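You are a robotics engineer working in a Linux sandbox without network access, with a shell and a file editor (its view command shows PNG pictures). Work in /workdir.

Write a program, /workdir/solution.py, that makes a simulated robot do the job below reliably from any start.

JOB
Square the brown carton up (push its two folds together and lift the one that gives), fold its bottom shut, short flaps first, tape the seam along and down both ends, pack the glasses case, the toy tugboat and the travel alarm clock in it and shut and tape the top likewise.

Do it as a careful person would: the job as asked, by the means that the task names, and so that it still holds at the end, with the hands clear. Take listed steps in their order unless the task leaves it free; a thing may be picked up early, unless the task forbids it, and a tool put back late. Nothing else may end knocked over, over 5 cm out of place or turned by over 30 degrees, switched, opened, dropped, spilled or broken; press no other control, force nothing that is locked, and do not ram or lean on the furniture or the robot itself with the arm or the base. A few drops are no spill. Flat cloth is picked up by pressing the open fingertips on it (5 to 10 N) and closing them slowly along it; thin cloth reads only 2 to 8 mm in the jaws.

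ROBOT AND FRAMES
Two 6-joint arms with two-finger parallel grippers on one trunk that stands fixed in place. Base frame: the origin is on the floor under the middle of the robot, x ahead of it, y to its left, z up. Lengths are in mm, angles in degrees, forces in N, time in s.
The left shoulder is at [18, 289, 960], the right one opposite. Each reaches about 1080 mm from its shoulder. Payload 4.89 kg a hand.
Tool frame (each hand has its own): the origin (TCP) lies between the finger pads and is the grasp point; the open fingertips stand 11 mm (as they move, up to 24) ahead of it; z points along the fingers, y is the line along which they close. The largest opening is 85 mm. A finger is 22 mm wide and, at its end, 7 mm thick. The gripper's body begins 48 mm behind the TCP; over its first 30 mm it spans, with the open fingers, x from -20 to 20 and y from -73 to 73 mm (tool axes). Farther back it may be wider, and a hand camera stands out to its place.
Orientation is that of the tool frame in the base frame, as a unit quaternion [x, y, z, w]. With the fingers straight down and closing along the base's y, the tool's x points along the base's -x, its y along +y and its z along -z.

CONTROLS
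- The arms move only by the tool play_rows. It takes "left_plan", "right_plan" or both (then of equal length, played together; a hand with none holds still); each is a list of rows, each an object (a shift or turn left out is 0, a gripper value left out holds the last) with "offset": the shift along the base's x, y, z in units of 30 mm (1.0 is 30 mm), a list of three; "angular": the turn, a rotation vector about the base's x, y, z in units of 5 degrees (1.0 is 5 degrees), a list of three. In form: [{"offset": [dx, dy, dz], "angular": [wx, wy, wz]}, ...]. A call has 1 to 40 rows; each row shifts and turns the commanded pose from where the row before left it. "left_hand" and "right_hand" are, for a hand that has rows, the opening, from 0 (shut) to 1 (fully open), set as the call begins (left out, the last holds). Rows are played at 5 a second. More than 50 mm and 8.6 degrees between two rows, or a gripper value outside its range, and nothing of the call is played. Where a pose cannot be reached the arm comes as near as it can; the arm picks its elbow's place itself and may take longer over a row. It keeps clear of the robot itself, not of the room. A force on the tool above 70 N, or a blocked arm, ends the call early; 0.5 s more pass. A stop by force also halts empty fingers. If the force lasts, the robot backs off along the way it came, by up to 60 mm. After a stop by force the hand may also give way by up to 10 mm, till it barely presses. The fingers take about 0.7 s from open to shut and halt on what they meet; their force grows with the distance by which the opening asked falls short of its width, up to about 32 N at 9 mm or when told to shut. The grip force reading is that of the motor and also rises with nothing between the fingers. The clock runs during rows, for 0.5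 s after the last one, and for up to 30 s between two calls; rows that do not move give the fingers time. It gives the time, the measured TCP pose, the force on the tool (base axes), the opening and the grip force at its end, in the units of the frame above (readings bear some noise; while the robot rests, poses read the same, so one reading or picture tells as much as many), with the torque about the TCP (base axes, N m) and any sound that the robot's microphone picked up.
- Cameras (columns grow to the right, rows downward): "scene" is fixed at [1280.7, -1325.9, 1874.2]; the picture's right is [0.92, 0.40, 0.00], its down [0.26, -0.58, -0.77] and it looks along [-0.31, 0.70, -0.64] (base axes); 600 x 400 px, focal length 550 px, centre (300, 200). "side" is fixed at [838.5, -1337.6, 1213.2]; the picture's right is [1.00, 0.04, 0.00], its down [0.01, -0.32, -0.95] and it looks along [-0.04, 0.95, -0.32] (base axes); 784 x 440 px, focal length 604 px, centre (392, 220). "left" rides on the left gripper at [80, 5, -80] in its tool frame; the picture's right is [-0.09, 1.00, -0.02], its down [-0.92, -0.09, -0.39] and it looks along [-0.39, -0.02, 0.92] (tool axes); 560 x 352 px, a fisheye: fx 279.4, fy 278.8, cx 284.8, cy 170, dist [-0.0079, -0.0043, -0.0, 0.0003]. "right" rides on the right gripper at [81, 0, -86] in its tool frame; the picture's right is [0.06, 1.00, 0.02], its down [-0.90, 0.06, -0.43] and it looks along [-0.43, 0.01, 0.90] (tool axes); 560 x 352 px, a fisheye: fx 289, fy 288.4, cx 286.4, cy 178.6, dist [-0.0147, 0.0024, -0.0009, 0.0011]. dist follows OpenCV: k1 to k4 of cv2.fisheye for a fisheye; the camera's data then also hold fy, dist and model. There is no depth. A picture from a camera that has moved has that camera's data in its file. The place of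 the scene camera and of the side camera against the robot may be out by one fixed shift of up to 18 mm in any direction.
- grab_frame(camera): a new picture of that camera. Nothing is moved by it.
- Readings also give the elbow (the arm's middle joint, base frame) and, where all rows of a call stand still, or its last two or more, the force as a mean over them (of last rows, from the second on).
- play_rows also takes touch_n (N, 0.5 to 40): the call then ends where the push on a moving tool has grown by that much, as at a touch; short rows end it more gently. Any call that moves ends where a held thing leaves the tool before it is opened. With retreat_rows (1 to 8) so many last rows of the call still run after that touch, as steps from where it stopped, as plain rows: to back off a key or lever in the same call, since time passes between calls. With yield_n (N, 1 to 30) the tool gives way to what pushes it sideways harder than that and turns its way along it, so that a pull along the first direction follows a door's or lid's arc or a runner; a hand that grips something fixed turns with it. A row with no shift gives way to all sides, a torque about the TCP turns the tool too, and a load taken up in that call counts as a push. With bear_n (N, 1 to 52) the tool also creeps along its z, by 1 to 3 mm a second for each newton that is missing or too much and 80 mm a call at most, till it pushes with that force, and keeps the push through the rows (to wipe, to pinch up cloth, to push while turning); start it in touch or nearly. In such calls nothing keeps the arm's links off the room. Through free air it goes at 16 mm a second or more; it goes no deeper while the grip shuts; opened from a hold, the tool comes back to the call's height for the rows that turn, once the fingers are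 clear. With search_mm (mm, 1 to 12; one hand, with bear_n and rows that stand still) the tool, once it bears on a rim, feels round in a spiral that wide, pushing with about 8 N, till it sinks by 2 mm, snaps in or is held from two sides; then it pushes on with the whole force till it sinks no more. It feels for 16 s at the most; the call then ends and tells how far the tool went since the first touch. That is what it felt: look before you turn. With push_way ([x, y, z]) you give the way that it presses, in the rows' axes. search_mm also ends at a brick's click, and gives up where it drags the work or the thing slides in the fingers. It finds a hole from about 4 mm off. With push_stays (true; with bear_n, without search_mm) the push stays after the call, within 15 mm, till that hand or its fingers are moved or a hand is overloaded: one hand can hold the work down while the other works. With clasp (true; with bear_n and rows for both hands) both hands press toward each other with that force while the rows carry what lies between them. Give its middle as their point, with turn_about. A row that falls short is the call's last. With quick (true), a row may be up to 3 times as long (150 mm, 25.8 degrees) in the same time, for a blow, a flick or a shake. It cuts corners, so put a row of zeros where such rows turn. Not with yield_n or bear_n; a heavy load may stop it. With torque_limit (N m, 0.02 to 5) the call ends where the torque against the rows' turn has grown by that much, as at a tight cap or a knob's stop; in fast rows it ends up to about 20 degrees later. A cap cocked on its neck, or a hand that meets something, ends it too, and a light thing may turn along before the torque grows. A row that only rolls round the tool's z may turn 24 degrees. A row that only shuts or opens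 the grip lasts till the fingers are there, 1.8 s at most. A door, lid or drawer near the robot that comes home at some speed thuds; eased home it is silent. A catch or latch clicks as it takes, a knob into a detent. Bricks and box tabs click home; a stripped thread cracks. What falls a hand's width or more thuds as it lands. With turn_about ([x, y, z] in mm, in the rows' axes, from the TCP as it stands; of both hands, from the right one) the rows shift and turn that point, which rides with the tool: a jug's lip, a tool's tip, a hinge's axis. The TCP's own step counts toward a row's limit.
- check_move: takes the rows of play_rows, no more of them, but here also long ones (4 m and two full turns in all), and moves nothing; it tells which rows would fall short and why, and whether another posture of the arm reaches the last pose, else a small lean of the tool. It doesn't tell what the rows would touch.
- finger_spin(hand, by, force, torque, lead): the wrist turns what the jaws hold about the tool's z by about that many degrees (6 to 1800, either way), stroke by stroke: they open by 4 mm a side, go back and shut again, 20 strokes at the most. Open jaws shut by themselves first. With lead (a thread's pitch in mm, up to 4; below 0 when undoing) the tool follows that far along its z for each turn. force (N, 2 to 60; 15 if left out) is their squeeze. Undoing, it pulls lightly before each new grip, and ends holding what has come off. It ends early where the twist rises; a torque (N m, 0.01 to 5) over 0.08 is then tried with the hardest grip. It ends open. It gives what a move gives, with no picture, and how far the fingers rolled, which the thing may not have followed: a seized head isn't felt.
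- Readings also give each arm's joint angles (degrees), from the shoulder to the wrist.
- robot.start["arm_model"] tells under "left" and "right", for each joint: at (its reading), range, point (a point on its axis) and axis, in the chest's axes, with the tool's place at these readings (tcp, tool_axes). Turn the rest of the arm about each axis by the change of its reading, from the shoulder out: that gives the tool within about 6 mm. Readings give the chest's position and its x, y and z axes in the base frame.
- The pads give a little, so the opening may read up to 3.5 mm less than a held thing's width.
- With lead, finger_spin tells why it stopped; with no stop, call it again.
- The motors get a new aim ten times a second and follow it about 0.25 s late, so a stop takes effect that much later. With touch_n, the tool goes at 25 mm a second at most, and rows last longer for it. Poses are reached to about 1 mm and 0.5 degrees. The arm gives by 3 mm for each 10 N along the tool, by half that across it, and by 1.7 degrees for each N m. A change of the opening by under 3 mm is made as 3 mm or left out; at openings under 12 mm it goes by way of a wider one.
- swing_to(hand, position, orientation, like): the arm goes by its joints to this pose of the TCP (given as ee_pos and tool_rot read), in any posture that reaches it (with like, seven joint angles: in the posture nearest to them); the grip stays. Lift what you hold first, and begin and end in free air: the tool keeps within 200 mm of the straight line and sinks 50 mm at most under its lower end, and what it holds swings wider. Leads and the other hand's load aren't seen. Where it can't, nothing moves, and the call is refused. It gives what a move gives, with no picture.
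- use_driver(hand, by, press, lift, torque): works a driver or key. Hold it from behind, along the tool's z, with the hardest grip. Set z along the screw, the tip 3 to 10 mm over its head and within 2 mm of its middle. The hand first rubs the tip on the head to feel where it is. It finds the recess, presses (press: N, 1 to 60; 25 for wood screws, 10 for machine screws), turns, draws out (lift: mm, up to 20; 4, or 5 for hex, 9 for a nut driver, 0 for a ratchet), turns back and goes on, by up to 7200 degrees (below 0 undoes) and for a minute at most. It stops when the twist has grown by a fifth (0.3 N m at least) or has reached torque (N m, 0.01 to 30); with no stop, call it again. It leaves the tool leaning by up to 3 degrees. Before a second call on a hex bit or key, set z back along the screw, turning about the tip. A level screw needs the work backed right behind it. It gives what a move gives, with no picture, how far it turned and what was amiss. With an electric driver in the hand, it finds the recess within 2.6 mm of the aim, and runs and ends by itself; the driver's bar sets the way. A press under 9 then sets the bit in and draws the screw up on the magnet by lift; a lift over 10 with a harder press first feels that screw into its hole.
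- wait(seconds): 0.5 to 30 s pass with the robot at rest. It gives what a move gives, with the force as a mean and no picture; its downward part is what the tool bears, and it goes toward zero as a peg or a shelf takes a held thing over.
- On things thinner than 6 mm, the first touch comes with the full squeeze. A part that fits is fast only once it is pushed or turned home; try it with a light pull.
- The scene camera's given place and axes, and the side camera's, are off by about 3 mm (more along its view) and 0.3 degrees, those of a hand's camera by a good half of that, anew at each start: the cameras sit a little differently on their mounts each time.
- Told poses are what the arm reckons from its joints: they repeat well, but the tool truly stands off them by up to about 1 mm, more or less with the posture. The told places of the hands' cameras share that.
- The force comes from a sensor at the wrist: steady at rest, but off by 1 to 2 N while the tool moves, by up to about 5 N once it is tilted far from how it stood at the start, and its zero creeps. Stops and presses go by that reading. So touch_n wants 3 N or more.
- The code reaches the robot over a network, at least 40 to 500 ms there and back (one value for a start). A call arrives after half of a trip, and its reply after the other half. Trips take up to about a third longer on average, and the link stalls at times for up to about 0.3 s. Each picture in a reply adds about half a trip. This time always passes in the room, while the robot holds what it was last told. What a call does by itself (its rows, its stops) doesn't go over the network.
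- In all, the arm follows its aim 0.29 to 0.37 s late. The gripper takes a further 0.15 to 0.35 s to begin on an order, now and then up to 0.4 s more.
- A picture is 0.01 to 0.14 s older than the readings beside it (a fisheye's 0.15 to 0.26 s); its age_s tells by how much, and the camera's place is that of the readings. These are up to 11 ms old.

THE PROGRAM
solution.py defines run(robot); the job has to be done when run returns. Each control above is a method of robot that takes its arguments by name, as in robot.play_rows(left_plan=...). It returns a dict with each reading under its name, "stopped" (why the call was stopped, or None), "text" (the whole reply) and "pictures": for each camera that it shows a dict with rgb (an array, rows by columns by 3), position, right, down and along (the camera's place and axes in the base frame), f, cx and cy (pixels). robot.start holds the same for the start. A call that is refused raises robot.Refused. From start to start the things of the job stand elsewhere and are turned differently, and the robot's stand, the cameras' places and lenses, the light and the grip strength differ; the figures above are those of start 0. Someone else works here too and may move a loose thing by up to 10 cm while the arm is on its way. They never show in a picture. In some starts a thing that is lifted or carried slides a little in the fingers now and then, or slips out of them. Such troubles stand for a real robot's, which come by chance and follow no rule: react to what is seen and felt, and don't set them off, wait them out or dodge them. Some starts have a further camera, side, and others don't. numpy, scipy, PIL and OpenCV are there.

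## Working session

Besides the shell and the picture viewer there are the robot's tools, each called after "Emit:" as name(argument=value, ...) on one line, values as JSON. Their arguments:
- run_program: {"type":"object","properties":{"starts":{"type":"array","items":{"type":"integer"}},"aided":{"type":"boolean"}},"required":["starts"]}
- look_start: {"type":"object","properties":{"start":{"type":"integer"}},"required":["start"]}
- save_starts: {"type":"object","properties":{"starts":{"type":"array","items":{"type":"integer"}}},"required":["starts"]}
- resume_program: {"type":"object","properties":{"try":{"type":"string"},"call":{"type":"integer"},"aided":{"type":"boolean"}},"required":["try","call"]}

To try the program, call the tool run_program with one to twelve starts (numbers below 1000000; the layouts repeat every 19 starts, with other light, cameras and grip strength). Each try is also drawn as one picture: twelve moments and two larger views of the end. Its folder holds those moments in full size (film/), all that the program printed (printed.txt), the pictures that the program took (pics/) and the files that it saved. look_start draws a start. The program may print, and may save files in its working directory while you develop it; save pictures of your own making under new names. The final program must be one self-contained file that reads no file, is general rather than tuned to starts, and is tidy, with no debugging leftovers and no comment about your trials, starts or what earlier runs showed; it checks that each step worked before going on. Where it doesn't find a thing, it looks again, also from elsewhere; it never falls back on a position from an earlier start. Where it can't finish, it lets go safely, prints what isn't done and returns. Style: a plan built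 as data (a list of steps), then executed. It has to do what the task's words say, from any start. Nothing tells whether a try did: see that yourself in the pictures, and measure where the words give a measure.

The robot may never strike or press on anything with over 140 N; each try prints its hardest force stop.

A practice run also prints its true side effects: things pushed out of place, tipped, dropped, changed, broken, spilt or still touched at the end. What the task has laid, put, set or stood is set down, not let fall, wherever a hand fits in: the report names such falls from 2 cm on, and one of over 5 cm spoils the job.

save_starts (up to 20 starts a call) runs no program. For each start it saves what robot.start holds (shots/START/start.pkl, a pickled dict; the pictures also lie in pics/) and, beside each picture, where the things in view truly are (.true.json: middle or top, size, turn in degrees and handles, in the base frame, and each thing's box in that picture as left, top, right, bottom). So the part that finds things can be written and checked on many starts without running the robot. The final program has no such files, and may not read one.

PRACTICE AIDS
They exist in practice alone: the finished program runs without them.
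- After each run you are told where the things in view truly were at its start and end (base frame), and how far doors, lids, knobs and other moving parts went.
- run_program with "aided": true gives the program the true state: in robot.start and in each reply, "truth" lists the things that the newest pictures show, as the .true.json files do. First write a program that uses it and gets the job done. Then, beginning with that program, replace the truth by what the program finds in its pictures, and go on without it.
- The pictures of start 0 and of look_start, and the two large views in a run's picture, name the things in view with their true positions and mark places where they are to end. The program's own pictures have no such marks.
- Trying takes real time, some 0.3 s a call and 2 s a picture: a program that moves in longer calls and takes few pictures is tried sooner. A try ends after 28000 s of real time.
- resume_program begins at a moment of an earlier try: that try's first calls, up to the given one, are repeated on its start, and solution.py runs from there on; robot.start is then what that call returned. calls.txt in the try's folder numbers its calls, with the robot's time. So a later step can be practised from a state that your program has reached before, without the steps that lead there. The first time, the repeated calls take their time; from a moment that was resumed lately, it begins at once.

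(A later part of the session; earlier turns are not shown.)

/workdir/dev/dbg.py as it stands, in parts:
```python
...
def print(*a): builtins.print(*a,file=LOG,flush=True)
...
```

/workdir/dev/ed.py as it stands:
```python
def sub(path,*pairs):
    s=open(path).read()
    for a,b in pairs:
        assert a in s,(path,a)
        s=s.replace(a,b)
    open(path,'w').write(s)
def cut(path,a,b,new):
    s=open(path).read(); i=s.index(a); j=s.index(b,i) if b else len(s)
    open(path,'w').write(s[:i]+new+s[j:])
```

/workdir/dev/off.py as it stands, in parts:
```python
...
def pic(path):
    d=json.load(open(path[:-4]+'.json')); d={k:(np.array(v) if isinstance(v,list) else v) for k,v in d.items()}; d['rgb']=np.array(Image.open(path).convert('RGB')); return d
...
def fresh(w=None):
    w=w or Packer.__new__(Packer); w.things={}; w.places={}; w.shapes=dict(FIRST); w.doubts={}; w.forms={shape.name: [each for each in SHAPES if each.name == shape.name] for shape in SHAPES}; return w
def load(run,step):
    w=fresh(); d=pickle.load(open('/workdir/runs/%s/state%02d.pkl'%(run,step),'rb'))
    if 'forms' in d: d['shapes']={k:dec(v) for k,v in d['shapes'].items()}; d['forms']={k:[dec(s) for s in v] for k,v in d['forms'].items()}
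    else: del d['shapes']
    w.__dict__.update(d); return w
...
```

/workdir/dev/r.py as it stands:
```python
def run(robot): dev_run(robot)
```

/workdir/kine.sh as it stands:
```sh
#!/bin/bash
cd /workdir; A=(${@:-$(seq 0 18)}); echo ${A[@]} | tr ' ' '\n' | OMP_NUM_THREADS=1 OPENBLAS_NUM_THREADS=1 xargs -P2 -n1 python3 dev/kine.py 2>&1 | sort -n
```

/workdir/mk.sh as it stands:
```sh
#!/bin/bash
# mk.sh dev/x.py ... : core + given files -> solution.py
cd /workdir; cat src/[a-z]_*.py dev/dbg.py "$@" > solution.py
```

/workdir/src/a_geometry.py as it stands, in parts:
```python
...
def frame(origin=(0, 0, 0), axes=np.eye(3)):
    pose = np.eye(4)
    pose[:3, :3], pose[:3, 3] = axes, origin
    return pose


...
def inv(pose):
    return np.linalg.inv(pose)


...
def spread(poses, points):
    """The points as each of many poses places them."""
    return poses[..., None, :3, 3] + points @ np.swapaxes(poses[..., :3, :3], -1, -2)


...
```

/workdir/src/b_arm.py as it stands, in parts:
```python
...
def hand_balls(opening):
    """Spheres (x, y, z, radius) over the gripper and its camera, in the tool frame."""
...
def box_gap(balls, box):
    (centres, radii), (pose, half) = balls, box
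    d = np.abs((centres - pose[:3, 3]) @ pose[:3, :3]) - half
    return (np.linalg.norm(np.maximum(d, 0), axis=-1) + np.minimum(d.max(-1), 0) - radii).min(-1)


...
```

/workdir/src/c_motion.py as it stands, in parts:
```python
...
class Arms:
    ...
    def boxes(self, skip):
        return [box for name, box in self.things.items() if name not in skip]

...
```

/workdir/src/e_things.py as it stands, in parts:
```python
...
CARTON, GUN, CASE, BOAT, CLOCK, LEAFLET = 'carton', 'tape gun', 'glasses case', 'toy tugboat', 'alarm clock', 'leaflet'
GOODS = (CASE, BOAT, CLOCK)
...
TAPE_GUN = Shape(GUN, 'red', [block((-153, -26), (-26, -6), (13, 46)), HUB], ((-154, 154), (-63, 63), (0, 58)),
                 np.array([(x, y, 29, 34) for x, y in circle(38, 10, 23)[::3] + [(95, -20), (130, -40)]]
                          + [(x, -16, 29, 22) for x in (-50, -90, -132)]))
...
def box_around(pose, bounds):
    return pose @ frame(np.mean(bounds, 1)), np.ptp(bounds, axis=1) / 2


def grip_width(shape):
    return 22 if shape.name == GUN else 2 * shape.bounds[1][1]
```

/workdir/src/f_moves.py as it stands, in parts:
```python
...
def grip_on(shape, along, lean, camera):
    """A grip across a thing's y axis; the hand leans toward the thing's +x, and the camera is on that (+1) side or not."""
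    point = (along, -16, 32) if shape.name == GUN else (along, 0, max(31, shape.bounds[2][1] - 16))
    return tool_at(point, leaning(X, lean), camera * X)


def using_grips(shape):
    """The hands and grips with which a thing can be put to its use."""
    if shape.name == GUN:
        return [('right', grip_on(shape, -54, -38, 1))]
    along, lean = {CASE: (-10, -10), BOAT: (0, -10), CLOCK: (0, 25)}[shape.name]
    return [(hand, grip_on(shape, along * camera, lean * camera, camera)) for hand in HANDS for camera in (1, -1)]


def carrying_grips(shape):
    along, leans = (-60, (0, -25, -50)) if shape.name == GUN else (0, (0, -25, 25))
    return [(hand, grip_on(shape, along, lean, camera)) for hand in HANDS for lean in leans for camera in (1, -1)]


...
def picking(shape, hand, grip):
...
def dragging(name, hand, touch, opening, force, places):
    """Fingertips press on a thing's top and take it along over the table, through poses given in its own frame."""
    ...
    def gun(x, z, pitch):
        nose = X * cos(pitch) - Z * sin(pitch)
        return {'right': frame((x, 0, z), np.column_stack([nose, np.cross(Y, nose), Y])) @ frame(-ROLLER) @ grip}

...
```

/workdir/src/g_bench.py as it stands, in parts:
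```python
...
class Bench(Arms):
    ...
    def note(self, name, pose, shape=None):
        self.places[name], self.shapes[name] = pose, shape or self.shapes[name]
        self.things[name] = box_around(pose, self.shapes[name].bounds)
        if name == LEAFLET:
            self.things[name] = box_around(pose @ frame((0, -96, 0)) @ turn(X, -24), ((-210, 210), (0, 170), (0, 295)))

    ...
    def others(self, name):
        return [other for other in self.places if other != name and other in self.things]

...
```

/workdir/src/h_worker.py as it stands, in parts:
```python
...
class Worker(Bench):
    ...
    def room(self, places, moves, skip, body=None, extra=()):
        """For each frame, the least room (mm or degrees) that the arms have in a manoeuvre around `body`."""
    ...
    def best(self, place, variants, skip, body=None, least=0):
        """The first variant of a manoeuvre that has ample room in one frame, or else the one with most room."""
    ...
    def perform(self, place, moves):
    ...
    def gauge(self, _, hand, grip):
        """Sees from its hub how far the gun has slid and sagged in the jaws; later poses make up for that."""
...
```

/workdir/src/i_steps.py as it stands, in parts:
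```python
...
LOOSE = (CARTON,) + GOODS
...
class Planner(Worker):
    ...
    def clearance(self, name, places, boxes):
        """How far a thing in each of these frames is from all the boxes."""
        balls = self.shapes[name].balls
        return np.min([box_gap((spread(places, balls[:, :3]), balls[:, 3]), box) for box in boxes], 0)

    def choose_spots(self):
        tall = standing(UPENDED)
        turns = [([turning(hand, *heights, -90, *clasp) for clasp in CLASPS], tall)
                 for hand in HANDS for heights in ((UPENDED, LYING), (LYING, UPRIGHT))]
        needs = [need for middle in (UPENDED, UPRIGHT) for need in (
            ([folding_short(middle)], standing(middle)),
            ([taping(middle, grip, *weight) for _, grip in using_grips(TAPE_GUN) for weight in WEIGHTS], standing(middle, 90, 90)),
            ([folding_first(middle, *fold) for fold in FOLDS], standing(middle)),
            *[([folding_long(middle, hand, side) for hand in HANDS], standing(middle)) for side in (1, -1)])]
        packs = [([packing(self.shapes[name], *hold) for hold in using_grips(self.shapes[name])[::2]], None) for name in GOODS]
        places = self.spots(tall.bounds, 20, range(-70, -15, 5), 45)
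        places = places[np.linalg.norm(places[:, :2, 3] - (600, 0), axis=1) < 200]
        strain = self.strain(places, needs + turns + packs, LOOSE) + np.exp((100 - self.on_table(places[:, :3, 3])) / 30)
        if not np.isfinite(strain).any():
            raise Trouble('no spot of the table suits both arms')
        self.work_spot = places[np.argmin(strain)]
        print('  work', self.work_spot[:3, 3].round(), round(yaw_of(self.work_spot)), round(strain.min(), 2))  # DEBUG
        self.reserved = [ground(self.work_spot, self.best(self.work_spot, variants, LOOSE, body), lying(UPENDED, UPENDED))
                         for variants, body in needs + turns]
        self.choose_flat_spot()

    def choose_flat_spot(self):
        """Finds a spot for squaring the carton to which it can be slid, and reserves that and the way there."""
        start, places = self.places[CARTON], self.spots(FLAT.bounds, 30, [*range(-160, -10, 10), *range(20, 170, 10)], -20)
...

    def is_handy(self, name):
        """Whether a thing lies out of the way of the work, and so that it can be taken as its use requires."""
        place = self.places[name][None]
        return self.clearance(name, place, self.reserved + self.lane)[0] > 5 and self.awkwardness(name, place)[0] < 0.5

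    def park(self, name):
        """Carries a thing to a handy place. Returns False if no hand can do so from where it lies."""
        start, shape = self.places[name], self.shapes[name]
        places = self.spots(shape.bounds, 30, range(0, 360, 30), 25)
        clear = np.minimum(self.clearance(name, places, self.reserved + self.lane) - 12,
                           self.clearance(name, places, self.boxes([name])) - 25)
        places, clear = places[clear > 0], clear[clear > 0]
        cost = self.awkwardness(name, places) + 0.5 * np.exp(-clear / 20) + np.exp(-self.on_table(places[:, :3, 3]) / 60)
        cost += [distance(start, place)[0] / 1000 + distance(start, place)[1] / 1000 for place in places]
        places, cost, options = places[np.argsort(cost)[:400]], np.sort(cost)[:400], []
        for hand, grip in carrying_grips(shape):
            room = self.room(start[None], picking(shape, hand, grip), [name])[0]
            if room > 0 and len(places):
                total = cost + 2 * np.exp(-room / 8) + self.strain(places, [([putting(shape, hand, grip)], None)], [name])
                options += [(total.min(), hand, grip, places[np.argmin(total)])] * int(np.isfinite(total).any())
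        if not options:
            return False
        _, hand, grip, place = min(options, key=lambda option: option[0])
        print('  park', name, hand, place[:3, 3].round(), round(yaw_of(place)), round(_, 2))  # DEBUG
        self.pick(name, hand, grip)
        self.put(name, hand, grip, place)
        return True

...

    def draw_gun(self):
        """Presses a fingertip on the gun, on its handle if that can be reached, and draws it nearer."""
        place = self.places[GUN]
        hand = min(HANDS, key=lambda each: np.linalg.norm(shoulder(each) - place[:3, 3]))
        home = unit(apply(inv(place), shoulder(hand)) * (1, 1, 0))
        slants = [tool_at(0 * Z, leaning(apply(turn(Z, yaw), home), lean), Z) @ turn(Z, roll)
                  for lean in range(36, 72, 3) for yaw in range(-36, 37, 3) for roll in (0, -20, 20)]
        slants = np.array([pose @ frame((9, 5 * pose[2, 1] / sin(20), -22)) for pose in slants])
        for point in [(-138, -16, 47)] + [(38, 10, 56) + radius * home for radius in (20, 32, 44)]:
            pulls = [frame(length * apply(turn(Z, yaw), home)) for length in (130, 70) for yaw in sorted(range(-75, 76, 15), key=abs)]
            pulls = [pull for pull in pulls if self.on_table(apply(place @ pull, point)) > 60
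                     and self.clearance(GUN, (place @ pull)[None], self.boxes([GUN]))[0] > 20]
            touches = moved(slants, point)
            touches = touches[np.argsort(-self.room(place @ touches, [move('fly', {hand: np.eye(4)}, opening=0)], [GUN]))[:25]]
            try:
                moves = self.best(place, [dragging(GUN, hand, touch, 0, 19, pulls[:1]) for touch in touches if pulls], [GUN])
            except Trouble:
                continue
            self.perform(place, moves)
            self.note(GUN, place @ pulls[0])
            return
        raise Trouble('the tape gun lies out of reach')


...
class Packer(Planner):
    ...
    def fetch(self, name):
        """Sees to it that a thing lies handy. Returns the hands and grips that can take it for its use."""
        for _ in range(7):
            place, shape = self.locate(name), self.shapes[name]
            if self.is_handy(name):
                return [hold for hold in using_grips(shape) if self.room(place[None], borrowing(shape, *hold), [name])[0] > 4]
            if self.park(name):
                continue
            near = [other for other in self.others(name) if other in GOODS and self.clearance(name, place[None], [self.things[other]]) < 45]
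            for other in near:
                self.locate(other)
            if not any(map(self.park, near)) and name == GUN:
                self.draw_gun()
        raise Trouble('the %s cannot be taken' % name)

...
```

```bash
cd /workdir && python3 - <<'E'
exec(open('dev/ed.py').read())
sub('src/i_steps.py',("""    def park(self, name):""",'''    def neighbourliness(self, name, places):
        """How far a thing in each of these frames keeps from the other things, and from the hands that are to take them."""
        gaps, box = [self.clearance(name, places, self.boxes([name])) - 13], box_around(np.eye(4), self.shapes[name].bounds)
        for other in set(self.others(name)) & {GUN, *GOODS}:
            shape, place = self.shapes[other], self.places[other]
            _, grip = max(using_grips(shape), key=lambda hold: self.room(place[None], picking(shape, *hold), [name, other])[0])
            balls = hand_balls(grip_width(shape) + 22)
            gaps.append(box_gap((spread(inv(places) @ place @ grip, balls[:, :3]), balls[:, 3]), box))
        return np.min(gaps, 0)

    def park(self, name):'''),
("""        clear = np.minimum(self.clearance(name, places, self.reserved + self.lane) - 12,
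                           self.clearance(name, places, self.boxes([name])) - 25)
""","""        clear = np.minimum(self.clearance(name, places, self.reserved + self.lane), self.neighbourliness(name, places)) - 12
"""))
E
cat > kv.sh <<'E'
#!/bin/bash
V=1 /workdir/kine.sh "$@" | sed 's/; x[0-9]*//g; s/glasses //g; s/alarm //g; s/toy //g; s/ 7[0-9][0-9]\.\]/]/g; s/work .*flat[^;]*//; s/park //g; s/\[[-0-9 ]*\] -*[0-9]* //g'
E
chmod +x kv.sh; ./kv.sh; cat dev/vis2.py; (python3 dev/vis2.py 7 95 96 97 98 99 100 101 103 104 & python3 dev/vis2.py 105 106 107 108 109 110 111 112 113; wait) | cut -c1-200
```

```text
0 ok sim 945 cpu 23 ; case left 0.49; clock left 0.78
1 ok sim 1004 cpu 21 ; case left 0.43; tugboat left 0.96; clock right 0.76
2 ok sim 999 cpu 31 ; case left 0.44; tugboat left 0.78; clock left 0.4
3 ok sim 1073 cpu 20 ; case right 0.4; tugboat left 0.67; clock left 0.77; tape gun right 1.05
4 ok sim 945 cpu 23 ; case left 1.44; tape gun left 0.54
5 ok sim 1003 cpu 30 ; tugboat left 0.65; clock left 0.7; tape gun right 0.33
6 ok sim 1011 cpu 26 ; case left 0.42; tugboat left 0.79; clock left 0.77
7 FAIL bring the tape gun within reach: the tape gun lies out of reach sim 157 cpu 13 ; case left 0.5; tugboat left 0.55; clock right 0.71
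8 ok sim 1050 cpu 19 ; case right 1.37; tugboat left 0.72; clock right 0.59
9 ok sim 1040 cpu 28 ; case left 0.32; tugboat left 1.03; clock left 0.75; tape gun right 0.41
10 ok sim 999 cpu 23 ; case left 0.33; tugboat left 0.73; clock left 0.9
11 FAIL bring the tape gun within reach: the tape gun lies out of reach sim 171 cpu 9 ; case left 0.73; tugboat right 1.42; clock left 1.03
12 ok sim 947 cpu 25 ; case right 0.63; clock right 0.86
13 ok sim 929 cpu 24 ; case left 0.77; tugboat right 0.83; clock right 0.83
14 ok sim 981 cpu 20 ; case left 0.37; tugboat left 0.77; clock left 0.81
15 FAIL put aside what is in the way: the tugboat cannot be taken sim 214 cpu 9 ; case right 0.75; tugboat left 2.14; tugboat left 2.6; tugboat left 2.6; tugboat left 2.6; tugboat left 2.6; tugboat left 2.6; tugboat left 2.6
16 ok sim 1047 cpu 19 ; case left 0.63; tugboat left 0.8; clock left 0.97
17 ok sim 961 cpu 20 ; tugboat left 0.66; clock left 0.84
18 FAIL bring the tape gun within reach: the tape gun lies out of reach sim 218 cpu 12 ; case left 1.09; tugboat right 0.88; clock right 0.88
exec(open('/workdir/dev/off.py').read())
import os
def seen(w,name,fits,sights):
    f,shape=max(fits,key=lambda p:(p[0].quality>0.35,p[0].cover)); T=TRUE.places[name]; k=[p[1] is shape for p in fits].index(True)
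    OUT[name]='%s%s %.2f %s'%(name.split()[-1][:4],'*'*k,f.quality,'' if f.pose is None else '%.0f/%.0f'%(np.linalg.norm((f.pose-T)[:2,3]),wrap(yaw_of(f.pose)-yaw_of(T),180)))
for a in sys.argv[1:]:
    if a.isdigit():
        D=pickle.load(open('/workdir/data/%s.pkl'%a,'rb')); n=int(a)%19; shots=[]
        for tag,cam,p,t,aim,op in D:
            if tag in('down','ahead') and cam in HANDS:
                B=[arm_balls(d[1],joints_for(d[1],d[4]),hand_balls(85)) for d in D if d[0]==tag and d[1] in HANDS]; shots.append((p,tuple(map(np.concatenate,zip(*B)))))
    else:
        n=int(a.split('start')[1])%19; nums=sorted(int(os.path.basename(p)[:3]) for p in glob.glob('/workdir/runs/%s/pics/*t.png'%a)); shots=[shot_of(a,k) for k in [k for k in nums if k][:4]]
    TRUE=bench(n); w=fresh(); w.table=TRUE.table if a.isdigit() else load(a,1).table; OUT={}; t=time.time()
    if a.isdigit(): w.table=[x for d in D for x in (d[3].get('things',d[3]) if isinstance(d[3],dict) else d[3]) if x['name']=='glasses case'][0]['centre'][2]-16
    w.find_table(shots); print(a,' | '.join(OUT.values()),'%.0fs'%(time.time()-t),flush=True)
7 leaf 0.80 6/1 | gun 0.74 5/0 | cart 0.80 1/-0 | case* 0.88 1/-1 | tugb 0.81 2/1 | cloc 0.87 1/1 6s
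105 leaf 0.75 4/-1 | gun 0.70 7/1 | cart 0.86 2/0 | case 0.98 3/0 | tugb 0.77 3/3 | cloc 0.93 4/-2 9s
95 leaf 0.73 4/0 | gun 0.85 3/0 | cart 0.81 3/0 | case 0.97 0/-0 | tugb 0.79 1/-1 | cloc 0.88 2/4 7s
106 leaf 0.90 1/0 | gun 0.94 1/1 | cart 0.79 4/1 | case 0.95 2/-0 | tugb 0.89 2/1 | cloc 0.94 2/2 7s
96 leaf 0.75 4/-1 | gun 0.80 6/1 | cart 0.83 5/1 | case 0.91 4/-0 | tugb 0.78 3/2 | cloc 0.85 3/-7 7s
107 leaf 0.86 2/-0 | gun 0.86 2/0 | cart 0.80 3/1 | case 0.93 2/-0 | tugb 0.78 6/0 | cloc 0.82 4/-5 7s
97 leaf 0.77 3/-1 | gun 0.79 1/-2 | cart 0.78 2/1 | case 0.98 2/1 | tugb 0.76 1/1 | cloc 0.90 2/3 7s
108 leaf 0.88 1/0 | gun 0.98 4/1 | cart 0.85 5/1 | case 0.90 3/-0 | tugb 0.78 2/-0 | cloc 0.87 5/-1 7s
98 leaf 0.82 3/1 | gun 0.73 3/-0 | cart 0.90 0/0 | case 0.96 1/1 | tugb 0.75 5/-0 | cloc 0.98 2/1 6s
109 leaf 0.87 4/-0 | gun 0.64 7/1 | cart 0.89 3/0 | case 0.92 3/-0 | tugb 0.74 6/-0 | cloc 0.96 3/1 7s
99 leaf 0.66 4/-1 | gun 0.99 2/0 | cart 0.94 2/0 | case 0.62 1/-0 | tugb 0.77 4/1 | cloc 0.71 2/-5 6s
110 leaf 0.77 2/-1 | gun 0.97 3/-1 | cart 0.85 2/-2 | case 0.89 1/-1 | tugb 0.80 1/-2 | cloc 0.93 3/-1 6s
100 leaf 0.97 3/-1 | gun 0.91 2/-0 | cart 0.83 2/0 | case 0.92 1/-1 | tugb 0.77 2/0 | cloc 0.85 2/-3 7s
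111 leaf 0.93 4/-0 | gun 0.74 3/0 | cart 0.77 0/0 | case 0.98 4/-0 | tugb 0.79 1/-1 | cloc 0.77 4/4 7s
101 leaf 0.90 3/-0 | gun 0.69 1/-1 | cart 0.78 2/0 | case 0.93 2/-0 | tugb 0.73 4/1 | cloc 0.94 2/-2 7s
112 leaf 0.81 7/-1 | gun 0.81 9/0 | cart 0.88 7/0 | case 0.92 3/0 | tugb 0.76 3/0 | cloc 0.97 4/4 7s
103 leaf 0.85 2/0 | gun 0.71 1/1 | cart 0.63 3/1 | case 0.86 1/2 | tugb 0.78 3/-3 | cloc 0.78 2/1 7s
113 leaf 0.68 1/-2 | gun 0.82 3/-0 | cart 0.67 3/-1 | case* 0.86 4/-1 | tugb 0.82 3/-1 | cloc 0.83 2/4 8s
104 leaf 0.71 2/-2 | gun 0.93 3/1 | cart 0.86 6/-0 | case 0.92 3/-1 | tugb 0.83 5/-0 | cloc 0.89 4/0 8s
```

```bash
cd /workdir && grep -h gauge runs/049_start*/log.txt | tr '\n' ';'; head -5 runs/049_start1/calls.txt; cat > /tmp/g.py <<'E'
exec(open('/workdir/dev/off.py').read())
import os
for run in ['049_start1','049_start4','049_start6','049_start8']:
    mount=pickle.load(open('/workdir/runs/%s/state10.pkl'%run,'rb'))['mounts']['right']
    for p in sorted(glob.glob('/workdir/runs/%s/pics/*_right.png'%run)):
        P=pic(p); im=np.log(np.float32(P['rgb'])+4); red=((im[...,0]-im[...,1])>0.6).mean()
        if red<0.06: continue
        cam=frame(P['position'],Rotation.from_matrix(np.column_stack([P[a] for a in('right','down','along')])).as_matrix()); T=cam@inv(mount)
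        out=[]
        for lean in (-37,-43):
            w=fresh(); w.slip={}; w.pose=lambda h:T; w.shot=lambda h:(P,None)
            print(run,os.path.basename(p),lean,end='')
            try: w.gauge(None,'right',grip_on(TAPE_GUN,-54,lean,1))
            except Trouble: pass
E
python3 /tmp/g.py | grep -v q0.[0-3]
```

```text
  gauge -1.7 3.9 q1.00;  gauge -3.4 1.2 q0.95;  gauge -2.4 1.2 q1.00;  gauge -0.8 -0.8 q0.94;  gauge -1.5 3.7 q1.00;  gauge -0.1 7.5 q1.00;  gauge 0.9 8.0 q1.00;1 1.2 s wait
2 3.0 s play_rows
3 6.0 s play_rows
4 6.4 s grab_frame
5 6.9 s grab_frame
049_start1 235_right.png -37  gauge -15.1 26.6 q0.71
049_start1 235_right.png -43  gauge -14.7 21.4 q0.64
049_start1 237_right.png -37  gauge -3.6 -1.0 q0.91
049_start1 237_right.png -43  gauge -3.7 -6.8 q0.94
049_start1 259_right.png -37  gauge -0.9 4.5 q1.00
049_start1 259_right.png -43  gauge -1.3 -1.5 q1.00
049_start1 514_right.png -37  gauge -15.2 27.4 q0.70
049_start1 514_right.png -43  gauge -15.6 21.4 q0.64
049_start1 516_right.png -37  gauge -3.4 0.2 q0.93
049_start1 516_right.png -43  gauge -3.5 -5.7 q0.92
049_start1 534_right.png -37  gauge -2.8 1.7 q0.96
049_start1 534_right.png -43  gauge -2.9 -4.0 q0.96
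049_start4 164_right.png -37  gauge -16.1 31.9 q0.72
049_start4 164_right.png -43  gauge -16.2 26.3 q0.67
049_start4 166_right.png -37  gauge -1.8 6.6 q1.00
049_start4 166_right.png -43  gauge -2.2 0.8 q1.00
049_start4 191_right.png -37  gauge -1.5 7.3 q1.00
049_start4 191_right.png -43  gauge -1.6 1.4 q1.00
049_start6 133_right.png -37  gauge 37.2 27.8 q0.51
049_start6 133_right.png -43  gauge 34.3 18.6 q0.61
049_start6 148_right.png -37  gauge 28.2 52.4 q0.47
049_start6 241_right.png -37  gauge -16.1 26.4 q0.70
049_start6 241_right.png -43  gauge -16.2 20.3 q0.63
049_start6 243_right.png -37  gauge -3.5 -1.2 q0.96
049_start6 243_right.png -43  gauge -3.5 -6.9 q0.98
049_start6 262_right.png -37  gauge 27.7 52.2 q0.47
049_start6 262_right.png -43  gauge 10.8 57.2 q0.63
049_start6 265_right.png -37  gauge -13.1 26.5 q0.69
049_start6 265_right.png -43  gauge -14.0 20.0 q0.63
049_start6 267_right.png -37  gauge -0.7 -1.0 q0.93
049_start6 267_right.png -43  gauge -0.8 -7.1 q0.98
049_start6 288_right.png -37  gauge -0.6 -0.4 q0.95
049_start6 288_right.png -43  gauge -0.6 -6.3 q0.98
049_start6 495_right.png -37  gauge -15.8 25.8 q0.70
049_start6 495_right.png -43  gauge -16.3 20.1 q0.63
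049_start6 497_right.png -37  gauge -3.5 -1.7 q0.94
049_start6 497_right.png -43  gauge -3.7 -7.6 q0.98
049_start6 518_right.png -37  gauge -0.9 4.2 q1.00
049_start6 518_right.png -43  gauge -1.1 -1.9 q1.00
049_start8 152_right.png -37  gauge -24.3 -6.1 q0.53
049_start8 152_right.png -43  gauge -24.0 -10.8 q0.54
049_start8 256_right.png -37  gauge -12.9 27.2 q0.69
049_start8 256_right.png -43  gauge -13.8 21.2 q0.63
049_start8 258_right.png -37  gauge -2.1 1.1 q1.00
049_start8 258_right.png -43  gauge -2.3 -4.9 q1.00
049_start8 283_right.png -37  gauge 0.4 7.9 q1.00
049_start8 283_right.png -43  gauge 0.3 1.8 q1.00
049_start8 497_right.png -37  gauge -12.2 27.7 q0.69
049_start8 497_right.png -43  gauge -11.6 22.0 q0.62
049_start8 499_right.png -37  gauge -1.0 1.3 q1.00
049_start8 499_right.png -43  gauge -1.1 -4.7 q0.99
049_start8 520_right.png -37  gauge 1.9 8.4 q1.00
049_start8 520_right.png -43  gauge 1.9 2.3 q1.00
```

```bash
cd /workdir && python3 - <<'E'
exec(open('dev/ed.py').read())
sub('src/i_steps.py',('''    def draw_gun(self):
        """Presses a fingertip on the gun, on its handle if that can be reached, and draws it nearer."""
''','''    def drawing(self, skip):
        """How a fingertip draws the gun nearer, by its handle if that can be reached, and where that leaves the gun."""
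'''),
("(place @ pull)[None], self.boxes([GUN]))","(place @ pull)[None], self.boxes(skip))"),
("opening=0)], [GUN]))[:25]]","opening=0)], skip))[:25]]"),
("""                moves = self.best(place, [dragging(GUN, hand, touch, 0, 19, pulls[:1]) for touch in touches if pulls], [GUN])
            except Trouble:
                continue
            self.perform(place, moves)
            self.note(GUN, place @ pulls[0])
            return
""","""                return self.best(place, [dragging(GUN, hand, touch, 0, 19, pulls[:1]) for touch in touches if pulls], skip), place @ pulls[0]
            except Trouble:
                continue
"""),
("""                self.draw_gun()
""","""                moves, goal = self.drawing([GUN])
                self.perform(place, moves)
                self.note(GUN, goal)
"""),
("""        self.choose_flat_spot()
""","""        self.choose_flat_spot()
        if not self.can_lift(GUN, [GUN, *LOOSE]):
            self.lane.append(box_around(self.drawing([GUN, *LOOSE])[1], TAPE_GUN.bounds))
"""),
("""    def is_handy(self, name):""","""    def can_lift(self, name, skip):
        shape, place = self.shapes[name], self.places[name]
        return any(self.room(place[None], picking(shape, *hold), skip)[0] > 0 for hold in carrying_grips(shape))

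    def is_handy(self, name):"""))
E
./kv.sh 18 3 9 1; ./mk.sh dev/r.py; mkdir -p bak/050; cp src/*.py bak/050
```

```text
1 ok sim 1004 cpu 22 ; case left 0.43; tugboat left 0.96; clock right 0.76
3 ok sim 1073 cpu 21 ; case right 0.4; tugboat left 0.67; clock left 0.77; tape gun right 1.05
9 ok sim 1040 cpu 28 ; case left 0.32; tugboat left 1.03; clock left 0.75; tape gun right 0.41
18 ok sim 1120 cpu 24 ; case left 1.09; tugboat right 0.97; clock left 1.21; tape gun right 0.93
```

Emit:
run_program(starts=[3,4,5,13,18,10,12,14], aided=true)

```text
start 3: the program ran to its end; ended at 907 s after 313 calls; force stops 0; side effects: lp gun is still touched; picture: runs/050_start3/film.png
truly, at the start (base frame, mm): brown carton middle [846.0, -347.0, 715.0], turned -61.0 degrees; glasses case middle [855.0, -114.0, 729.0], turned 55.0 degrees; brown carton inside top [809.0, -367.0, 791.0], turned -61.0 degrees; toy tugboat middle [682.0, -221.0, 735.0], turned 66.0 degrees; travel alarm clock middle [609.0, -111.0, 740.0], turned -102.0 degrees; brown carton left bottom flap middle [757.0, -355.0, 721.0], turned to 0.0 degrees (shut 90.0, open 0.0); brown carton front bottom flap middle [770.0, -388.0, 715.0], turned to 0.0 degrees (shut 90.0, open 0.0); brown carton left wall middle [829.0, -316.0, 721.0], turned to 2.0 degrees (shut 90.0, open 0.0); brown carton back bottom flap middle [842.0, -520.0, 724.0], turned to 0.0 degrees (shut 90.0, open 0.0)
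truly, at the end (base frame, mm): brown carton middle [555.0, -136.0, 837.0], turned -55.0 degrees; glasses case middle [874.0, 39.0, 729.0], turned 90.0 degrees; brown carton inside top [617.0, -92.0, 879.0], turned -55.0 degrees; toy tugboat middle [756.0, 134.0, 735.0], turned 60.0 degrees; travel alarm clock middle [894.0, 208.0, 728.0], turned -60.0 degrees; red tape gun middle [480.0, 51.0, 1079.0], turned -52.0 degrees; brown carton back bottom flap middle [650.0, -70.0, 885.0], turned to 90.3 degrees (shut 90.0, open 0.0); brown carton left bottom flap middle [575.0, -31.0, 881.0], turned to 90.0 degrees (shut 90.0, open 0.0); brown carton back wall middle [681.0, -48.0, 837.0], turned to 90.3 degrees (shut 90.0, open 0.0); brown carton right bottom flap middle [660.0, -152.0, 881.0], turned to 90.0 degrees (shut 90.0, open 0.0); brown carton front bottom flap middle [586.0, -114.0, 885.0], turned to 90.3 degrees (shut 90.0, open 0.0); brown carton left wall middle [554.0, 0.0, 837.0], turned to 89.7 degrees (shut 90.0, open 0.0); brown carton right wall middle [682.0, -183.0, 837.0], turned to 89.7 degrees (shut 90.0, open 0.0); brown carton back top flap middle [680.0, -49.0, 750.0], turned to 1.9 degrees (shut 90.0, open 0.0); brown carton left top flap middle [554.0, 0.0, 754.0], turned to -0.1 degrees (shut 90.0, open 0.0); brown carton right top flap middle [682.0, -183.0, 754.0], turned to -0.1 degrees (shut 90.0, open 0.0)
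truly, parts that move: brown carton left bottom flap turns from 90 (shut) to 0 (open) degrees: 0 at the start, -0.1 to 124.2 on the way, 90 at the end; brown carton front bottom flap turns from 90 (shut) to 0 (open) degrees: 0 at the start, 0 to 90.3 on the way, 90.3 at the end; brown carton left wall turns from 90 (shut) to 0 (open) degrees: 2 at the start, 2 to 135 on the way, 89.7 at the end; brown carton back bottom flap turns from 90 (shut) to 0 (open) degrees: 0 at the start, 0 to 90.3 on the way, 90.3 at the end; brown carton left top flap turns from 90 (shut) to 0 (open) degrees: 0 at the start, -0.1 to 0 on the way, -0.1 at the end; brown carton front top flap turns from 90 (shut) to 0 (open) degrees: 0 at the start, 0 to 1.2 on the way, 0.4 at the end; brown carton back top flap turns from 90 (shut) to 0 (open) degrees: 0 at the start, -0.3 to 1.9 on the way, 1.9 at the end; brown carton back wall turns from 90 (shut) to 0 (open) degrees: 178 at the start, 45 to 178 on the way, 90.3 at the end
T 2 stopped in row 6 (left hand): the held thing left the tool
T 10 right hand out of reach, approached as far as the arm can: row 24 (row 24: the arm would meet the other arm; short by 5.0 mm and 1.0 degrees)
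T 10 right hand out of reach, approached as far as the arm can: row 3 (row 3: the arm would meet the other arm; short by 15.0 mm and 0.0 degrees)
T 10 right hand out of reach, approached as far as the arm can: row 1 (row 1: the arm would meet the other arm; short by 8.0 mm and 0.0 degrees)
T 10 right hand out of reach, approached as far as the arm can: row 1 (row 1: the arm would meet the other arm; short by 8.0 mm and 0.0 degrees)
T 10 right hand out of reach, approached as far as the arm can: row 1 (row 1: the arm would meet the other arm; short by 8.0 mm and 0.0 degrees)
GAVE UP

start 4: the program ran to its end; ended at 1313 s after 474 calls; force stops 0; side effects: none; picture: runs/050_start4/film.png
truly, at the start (base frame, mm): brown carton middle [577.0, -6.0, 718.0], turned -94.0 degrees; glasses case middle [895.0, 138.0, 732.0], turned -50.0 degrees; brown carton inside top [535.0, -3.0, 794.0], turned -94.0 degrees; toy tugboat middle [861.0, 45.0, 738.0], turned 64.0 degrees; travel alarm clock middle [800.0, 132.0, 743.0], turned -133.0 degrees; leaflet middle [807.0, -292.0, 848.0], turned -126.0 degrees; brown carton back top flap middle [652.0, -161.0, 727.0], turned to 0.0 degrees (shut 90.0, open 0.0); brown carton back wall middle [566.0, -155.0, 727.0], turned to 178.0 degrees (shut 90.0, open 0.0); brown carton back bottom flap middle [480.0, -149.0, 727.0], turned to 0.0 degrees (shut 90.0, open 0.0); brown carton front top flap middle [663.0, -12.0, 718.0], turned to 0.0 degrees (shut 90.0, open 0.0); red tape gun middle [358.0, -361.0, 745.0], turned -52.0 degrees; brown carton left top flap middle [661.0, 23.0, 724.0], turned to 0.0 degrees (shut 90.0, open 0.0); brown carton left wall middle [579.0, 29.0, 724.0], turned to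 2.0 degrees (shut 90.0, open 0.0); brown carton front bottom flap middle [490.0, 0.0, 718.0], turned to 0.0 degrees (shut 90.0, open 0.0)
truly, at the end (base frame, mm): brown carton middle [554.0, -83.0, 766.0], turned -60.0 degrees; glasses case middle [442.0, -123.0, 739.0], turned 118.0 degrees; brown carton inside top [487.0, -122.0, 724.0], turned -60.0 degrees; toy tugboat middle [512.0, -95.0, 744.0], turned 121.0 degrees; travel alarm clock middle [532.0, -191.0, 750.0], turned -149.0 degrees
truly, parts that move: brown carton back top flap turns from 90 (shut) to 0 (open) degrees: 0 at the start, 0 to 90.3 on the way, 90.2 at the end; brown carton back wall turns from 90 (shut) to 0 (open) degrees: 178 at the start, 45.1 to 178 on the way, 90.1 at the end; brown carton back bottom flap turns from 90 (shut) to 0 (open) degrees: 0 at the start, 0 to 90.3 on the way, 90 at the end; brown carton front top flap turns from 90 (shut) to 0 (open) degrees: 0 at the start, 0 to 90.3 on the way, 90.3 at the end; brown carton left top flap turns from 90 (shut) to 0 (open) degrees: 0 at the start, 0 to 123.9 on the way, 90 at the end; brown carton left wall turns from 90 (shut) to 0 (open) degrees: 2 at the start, 2 to 134.9 on the way, 89.9 at the end; brown carton front bottom flap turns from 90 (shut) to 0 (open) degrees: 0 at the start, 0 to 90.3 on the way, 90 at the end; brown carton left bottom flap turns from 90 (shut) to 0 (open) degrees: 0 at the start, 0 to 122 on the way, 89.7 at the end
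T 15 the alarm clock has moved

start 5: the program ran to its end; ended at 1461 s after 490 calls; force stops 0; side effects: none; picture: runs/050_start5/film.png
truly, at the start (base frame, mm): brown carton middle [765.0, -326.0, 722.0], turned -45.0 degrees; glasses case middle [689.0, 46.0, 736.0], turned 155.0 degrees; brown carton inside top [735.0, -356.0, 799.0], turned -45.0 degrees; toy tugboat middle [511.0, -53.0, 742.0], turned 53.0 degrees; travel alarm clock middle [576.0, -163.0, 747.0], turned 131.0 degrees; brown carton left bottom flap middle [682.0, -360.0, 728.0], turned to 0.0 degrees (shut 90.0, open 0.0); brown carton front bottom flap middle [704.0, -387.0, 722.0], turned to 0.0 degrees (shut 90.0, open 0.0); brown carton left top flap middle [798.0, -243.0, 728.0], turned to 0.0 degrees (shut 90.0, open 0.0); brown carton left wall middle [740.0, -301.0, 728.0], turned to 2.0 degrees (shut 90.0, open 0.0)
truly, at the end (base frame, mm): brown carton middle [595.0, -46.0, 770.0], turned -35.0 degrees; glasses case middle [507.0, -127.0, 743.0], turned 143.0 degrees; toy tugboat middle [558.0, -73.0, 748.0], turned 147.0 degrees; travel alarm clock middle [620.0, -157.0, 754.0], turned 55.0 degrees
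truly, parts that move: brown carton left bottom flap turns from 90 (shut) to 0 (open) degrees: 0 at the start, 0 to 122.6 on the way, 89.7 at the end; brown carton front bottom flap turns from 90 (shut) to 0 (open) degrees: 0 at the start, 0 to 90.3 on the way, 90 at the end; brown carton left top flap turns from 90 (shut) to 0 (open) degrees: 0 at the start, 0 to 123.5 on the way, 89.9 at the end; brown carton left wall turns from 90 (shut) to 0 (open) degrees: 2 at the start, 2 to 135 on the way, 89.8 at the end; brown carton front top flap turns from 90 (shut) to 0 (open) degrees: 0 at the start, 0 to 90.3 on the way, 90.2 at the end; brown carton back top flap turns from 90 (shut) to 0 (open) degrees: 0 at the start, -0.2 to 90.3 on the way, 90.2 at the end; brown carton back wall turns from 90 (shut) to 0 (open) degrees: 178 at the start, 45 to 178 on the way, 90.2 at the end; brown carton right top flap turns from 90 (shut) to 0 (open) degrees: -0 at the start, -0 to 122 on the way, 89.9 at the end

start 13: the program ran to its end; ended at 1301 s after 476 calls; force stops 0; side effects: none; picture: runs/050_start13/film.png
truly, at the start (base frame, mm): brown carton middle [509.0, -57.0, 713.0], turned -140.0 degrees; glasses case middle [855.0, 132.0, 728.0], turned -32.0 degrees; brown carton inside top [482.0, -25.0, 790.0], turned -140.0 degrees; toy tugboat middle [699.0, 25.0, 734.0], turned 158.0 degrees; travel alarm clock middle [763.0, -65.0, 739.0], turned -102.0 degrees; leaflet middle [800.0, -356.0, 844.0], turned -137.0 degrees; brown carton left bottom flap middle [483.0, 28.0, 720.0], turned to 0.0 degrees (shut 90.0, open 0.0); brown carton front top flap middle [565.0, -123.0, 713.0], turned to 0.0 degrees (shut 90.0, open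 0.0); brown carton left top flap middle [589.0, -98.0, 720.0], turned to 0.0 degrees (shut 90.0, open 0.0); brown carton back top flap middle [450.0, -220.0, 722.0], turned to 0.0 degrees (shut 90.0, open 0.0); brown carton front bottom flap middle [453.0, 9.0, 713.0], turned to 0.0 degrees (shut 90.0, open 0.0); brown carton left wall middle [536.0, -35.0, 720.0], turned to 2.0 degrees (shut 90.0, open 0.0)
truly, at the end (base frame, mm): brown carton middle [639.0, 2.0, 761.0], turned -50.0 degrees; glasses case middle [532.0, -55.0, 735.0], turned 128.0 degrees; brown carton inside top [580.0, -48.0, 719.0], turned -50.0 degrees; toy tugboat middle [600.0, -19.0, 739.0], turned 131.0 degrees; travel alarm clock middle [637.0, -114.0, 746.0], turned -140.0 degrees
truly, parts that move: brown carton left bottom flap turns from 90 (shut) to 0 (open) degrees: 0 at the start, -0.1 to 124.1 on the way, 89.7 at the end; brown carton front top flap turns from 90 (shut) to 0 (open) degrees: 0 at the start, 0 to 90.3 on the way, 90.2 at the end; brown carton left top flap turns from 90 (shut) to 0 (open) degrees: 0 at the start, -0.1 to 123.2 on the way, 89.9 at the end; brown carton back top flap turns from 90 (shut) to 0 (open) degrees: 0 at the start, 0 to 90.3 on the way, 90.2 at the end; brown carton front bottom flap turns from 90 (shut) to 0 (open) degrees: 0 at the start, 0 to 90.3 on the way, 90 at the end; brown carton left wall turns from 90 (shut) to 0 (open) degrees: 2 at the start, 2 to 135 on the way, 89.8 at the end; brown carton back bottom flap turns from 90 (shut) to 0 (open) degrees: 0 at the start, 0 to 90 on the way, 90 at the end; brown carton back wall turns from 90 (shut) to 0 (open) degrees: 178 at the start, 45 to 178 on the way, 90.2 at the end

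start 18: the program ran to its end; ended at 251 s after 88 calls; force stops 0; side effects: none; picture: runs/050_start18/film.png
truly, at the start (base frame, mm): brown carton middle [791.0, -154.0, 723.0], turned 52.0 degrees; glasses case middle [620.0, -51.0, 737.0], turned 33.0 degrees; brown carton inside top [824.0, -180.0, 799.0], turned 52.0 degrees; toy tugboat middle [654.0, 72.0, 743.0], turned -126.0 degrees; travel alarm clock middle [557.0, -4.0, 748.0], turned 92.0 degrees; brown carton left top flap middle [704.0, -131.0, 729.0], turned to 0.0 degrees (shut 90.0, open 0.0); brown carton left wall middle [769.0, -182.0, 729.0], turned to 2.0 degrees (shut 90.0, open 0.0); brown carton back top flap middle [816.0, 17.0, 732.0], turned to 0.0 degrees (shut 90.0, open 0.0); brown carton front top flap middle [723.0, -101.0, 723.0], turned to 0.0 degrees (shut 90.0, open 0.0); brown carton left bottom flap middle [834.0, -233.0, 729.0], turned to 0.0 degrees (shut 90.0, open 0.0)
truly, at the end (base frame, mm): brown carton middle [791.0, -154.0, 723.0], turned 52.0 degrees; glasses case middle [770.0, 356.0, 737.0], turned 0.0 degrees; brown carton inside top [824.0, -180.0, 799.0], turned 52.0 degrees; toy tugboat middle [926.0, -309.0, 743.0], turned -120.0 degrees; travel alarm clock middle [802.0, 252.0, 748.0], turned 29.0 degrees; brown carton back top flap middle [816.0, 17.0, 732.0], turned to 0.0 degrees (shut 90.0, open 0.0); brown carton back wall middle [884.0, -36.0, 732.0], turned to 178.0 degrees (shut 90.0, open 0.0); brown carton front top flap middle [723.0, -101.0, 723.0], turned to 0.0 degrees (shut 90.0, open 0.0); brown carton right top flap middle [840.0, 42.0, 725.0], turned to -0.0 degrees (shut 90.0, open 0.0); brown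 carton left top flap middle [704.0, -131.0, 729.0], turned to 0.0 degrees (shut 90.0, open 0.0); brown carton left wall middle [769.0, -182.0, 729.0], turned to 2.0 degrees (shut 90.0, open 0.0); brown carton back bottom flap middle [951.0, -90.0, 732.0], turned to 0.0 degrees (shut 90.0, open 0.0); brown carton front bottom flap middle [859.0, -207.0, 723.0], turned to 0.0 degrees (shut 90.0, open 0.0); brown carton right bottom flap middle [970.0, -60.0, 725.0], turned to -0.0 degrees (shut 90.0, open 0.0); brown carton left bottom flap middle [834.0, -233.0, 729.0], turned to 0.0 degrees (shut 90.0, open 0.0); leaflet middle [1065.0, 100.0, 854.0], turned -41.0 degrees
truly, parts that move: brown carton left top flap turns from 90 (shut) to 0 (open) degrees: 0 at the start, 0 to 0 on the way, 0 at the end; brown carton left wall turns from 90 (shut) to 0 (open) degrees: 2 at the start, 2 to 2 on the way, 2 at the end; brown carton back top flap turns from 90 (shut) to 0 (open) degrees: 0 at the start, 0 to 0 on the way, 0 at the end; brown carton front top flap turns from 90 (shut) to 0 (open) degrees: 0 at the start, 0 to 0 on the way, 0 at the end; brown carton left bottom flap turns from 90 (shut) to 0 (open) degrees: 0 at the start, 0 to 0 on the way, 0 at the end; brown carton back wall turns from 90 (shut) to 0 (open) degrees: 178 at the start, 178 to 178 on the way, 178 at the end; brown carton front bottom flap turns from 90 (shut) to 0 (open) degrees: 0 at the start, 0 to 0 on the way, 0 at the end; brown carton back bottom flap turns from 90 (shut) to 0 (open) degrees: 0 at the start, 0 to 0 on the way, 0 at the end
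T 3 something is in the way of the carton
T 3 something is in the way of the carton
T 3 something is in the way of the carton
GAVE UP

start 10: the program ran to its end; ended at 1614 s after 541 calls; force stops 0; side effects: none; picture: runs/050_start10/film.png
truly, at the start (base frame, mm): brown carton middle [806.0, -244.0, 719.0], turned -24.0 degrees; glasses case middle [734.0, 91.0, 734.0], turned 164.0 degrees; brown carton inside top [789.0, -283.0, 796.0], turned -24.0 degrees; toy tugboat middle [560.0, -31.0, 740.0], turned -27.0 degrees; travel alarm clock middle [640.0, -160.0, 745.0], turned 4.0 degrees; brown carton left bottom flap middle [740.0, -305.0, 726.0], turned to 0.0 degrees (shut 90.0, open 0.0); brown carton front bottom flap middle [771.0, -323.0, 719.0], turned to 0.0 degrees (shut 90.0, open 0.0)
truly, at the end (base frame, mm): brown carton middle [706.0, -5.0, 768.0], turned -50.0 degrees; glasses case middle [600.0, -60.0, 741.0], turned 127.0 degrees; brown carton inside top [647.0, -54.0, 725.0], turned -50.0 degrees; toy tugboat middle [668.0, -23.0, 745.0], turned 132.0 degrees; travel alarm clock middle [701.0, -116.0, 752.0], turned 40.0 degrees
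truly, parts that move: brown carton left bottom flap turns from 90 (shut) to 0 (open) degrees: 0 at the start, -0.1 to 122.4 on the way, 89.7 at the end; brown carton front bottom flap turns from 90 (shut) to 0 (open) degrees: 0 at the start, 0 to 90.3 on the way, 90 at the end; brown carton left top flap turns from 90 (shut) to 0 (open) degrees: 0 at the start, -0.1 to 122.9 on the way, 89.9 at the end; brown carton front top flap turns from 90 (shut) to 0 (open) degrees: 0 at the start, 0 to 90.3 on the way, 90.2 at the end; brown carton left wall turns from 90 (shut) to 0 (open) degrees: 2 at the start, 2 to 135 on the way, 89.8 at the end; brown carton back top flap turns from 90 (shut) to 0 (open) degrees: 0 at the start, 0 to 90.3 on the way, 90.2 at the end; brown carton right top flap turns from 90 (shut) to 0 (open) degrees: -0 at the start, -0.1 to 123.1 on the way, 89.9 at the end; brown carton back wall turns from 90 (shut) to 0 (open) degrees: 178 at the start, 45 to 178 on the way, 90.2 at the end
T 4 the tape gun has moved

start 12: the program ran to its end; ended at 29 s after 22 calls; force stops 0; side effects: none; picture: runs/050_start12/film.png
truly, at the start (base frame, mm): brown carton middle [790.0, -383.0, 720.0], turned -73.0 degrees; glasses case middle [725.0, -138.0, 734.0], turned 63.0 degrees; brown carton inside top [750.0, -396.0, 796.0], turned -73.0 degrees; toy tugboat middle [748.0, 46.0, 740.0], turned -45.0 degrees; travel alarm clock middle [617.0, -247.0, 745.0], turned 178.0 degrees; brown carton left bottom flap middle [701.0, -375.0, 726.0], turned to 0.0 degrees (shut 90.0, open 0.0); brown carton front bottom flap middle [708.0, -409.0, 720.0], turned to 0.0 degrees (shut 90.0, open 0.0); brown carton left wall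 middle [780.0, -350.0, 726.0], turned to 2.0 degrees (shut 90.0, open 0.0); brown carton back bottom flap middle [753.0, -552.0, 729.0], turned to 0.0 degrees (shut 90.0, open 0.0)
truly, at the end (base frame, mm): brown carton middle [790.0, -383.0, 720.0], turned -73.0 degrees; glasses case middle [725.0, -138.0, 734.0], turned 63.0 degrees; brown carton inside top [750.0, -396.0, 796.0], turned -73.0 degrees; toy tugboat middle [748.0, 46.0, 740.0], turned -45.0 degrees; travel alarm clock middle [617.0, -247.0, 745.0], turned 178.0 degrees; brown carton left bottom flap middle [701.0, -375.0, 726.0], turned to 0.0 degrees (shut 90.0, open 0.0); brown carton left wall middle [780.0, -350.0, 726.0], turned to 2.0 degrees (shut 90.0, open 0.0); brown carton left top flap middle [858.0, -325.0, 726.0], turned to 0.0 degrees (shut 90.0, open 0.0); brown carton front bottom flap middle [708.0, -409.0, 720.0], turned to 0.0 degrees (shut 90.0, open 0.0); brown carton front top flap middle [873.0, -358.0, 720.0], turned to 0.0 degrees (shut 90.0, open 0.0)
truly, parts that move: brown carton left bottom flap turns from 90 (shut) to 0 (open) degrees: 0 at the start, 0 to 0 on the way, 0 at the end; brown carton front bottom flap turns from 90 (shut) to 0 (open) degrees: 0 at the start, 0 to 0 on the way, 0 at the end; brown carton left wall turns from 90 (shut) to 0 (open) degrees: 2 at the start, 2 to 2 on the way, 2 at the end; brown carton back bottom flap turns from 90 (shut) to 0 (open) degrees: 0 at the start, 0 to 0 on the way, 0 at the end; brown carton left top flap turns from 90 (shut) to 0 (open) degrees: 0 at the start, 0 to 0 on the way, 0 at the end; brown carton front top flap turns from 90 (shut) to 0 (open) degrees: 0 at the start, 0 to 0 on the way, 0 at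 the end
T 0 there is no room for the right arm at [ 520. -400. 1250.]
T 0 there is no room for the right arm at [ 520. -400. 1250.]
T 0 there is no room for the right arm at [ 520. -400. 1250.]
GAVE UP

start 14: the program ran to its end; ended at 1146 s after 431 calls; force stops 0; side effects: none; picture: runs/050_start14/film.png
truly, at the start (base frame, mm): brown carton middle [808.0, -401.0, 720.0], turned -27.0 degrees; glasses case middle [745.0, -108.0, 734.0], turned 168.0 degrees; brown carton inside top [789.0, -439.0, 797.0], turned -27.0 degrees; toy tugboat middle [597.0, -177.0, 740.0], turned 80.0 degrees; travel alarm clock middle [499.0, -120.0, 745.0], turned 47.0 degrees; brown carton left bottom flap middle [739.0, -459.0, 727.0], turned to 0.0 degrees (shut 90.0, open 0.0); brown carton front bottom flap middle [769.0, -479.0, 720.0], turned to 0.0 degrees (shut 90.0, open 0.0); brown carton left wall middle [776.0, -386.0, 727.0], turned to 2.0 degrees (shut 90.0, open 0.0)
truly, at the end (base frame, mm): brown carton middle [668.0, -88.0, 768.0], turned -45.0 degrees; glasses case middle [567.0, -151.0, 742.0], turned 133.0 degrees; brown carton inside top [613.0, -142.0, 726.0], turned -45.0 degrees; toy tugboat middle [632.0, -110.0, 746.0], turned 136.0 degrees; travel alarm clock middle [620.0, 45.0, 745.0], turned 58.0 degrees; brown carton left top flap middle [535.0, -63.0, 851.0], turned to -0.0 degrees (shut 90.0, open 0.0); brown carton front top flap middle [668.0, -88.0, 855.0], turned to 0.4 degrees (shut 90.0, open 0.0); brown carton left wall middle [535.0, -63.0, 768.0], turned to 89.7 degrees (shut 90.0, open 0.0); brown carton left bottom flap middle [562.0, -90.0, 724.0], turned to 89.9 degrees (shut 90.0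, open 0.0); brown carton front bottom flap middle [641.0, -115.0, 720.0], turned to 90.2 degrees (shut 90.0, open 0.0); brown carton back top flap middle [559.0, -196.0, 855.0], turned to 0.5 degrees (shut 90.0, open 0.0); brown carton back bottom flap middle [586.0, -170.0, 720.0], turned to 90.2 degrees (shut 90.0, open 0.0); brown carton right top flap middle [692.0, -222.0, 851.0], turned to -0.0 degrees (shut 90.0, open 0.0); brown carton back wall middle [559.0, -197.0, 768.0], turned to 90.3 degrees (shut 90.0, open 0.0); brown carton right bottom flap middle [665.0, -195.0, 724.0], turned to 89.9 degrees (shut 90.0, open 0.0); brown carton right wall middle [692.0, -222.0, 768.0], turned to 89.7 degrees (shut 90.0, open 0.0)
truly, parts that move: brown carton left bottom flap turns from 90 (shut) to 0 (open) degrees: 0 at the start, 0 to 124.2 on the way, 89.9 at the end; brown carton front bottom flap turns from 90 (shut) to 0 (open) degrees: 0 at the start, 0 to 90.3 on the way, 90.2 at the end; brown carton left wall turns from 90 (shut) to 0 (open) degrees: 2 at the start, 2 to 135 on the way, 89.7 at the end; brown carton left top flap turns from 90 (shut) to 0 (open) degrees: 0 at the start, 0 to 0 on the way, -0 at the end; brown carton front top flap turns from 90 (shut) to 0 (open) degrees: 0 at the start, 0 to 2.7 on the way, 0.4 at the end; brown carton back top flap turns from 90 (shut) to 0 (open) degrees: 0 at the start, 0 to 1.6 on the way, 0.5 at the end; brown carton back wall turns from 90 (shut) to 0 (open) degrees: 178 at the start, 45 to 178 on the way, 90.3 at the end; brown carton right wall turns from 90 (shut) to 0 (open) degrees: 2 at the start, 2 to 135 on the way, 89.7 at the end
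T 15 the alarm clock has moved
T 15 the alarm clock cannot be taken
T 15 the alarm clock cannot be taken
T 15 the alarm clock cannot be taken
GAVE UP
```

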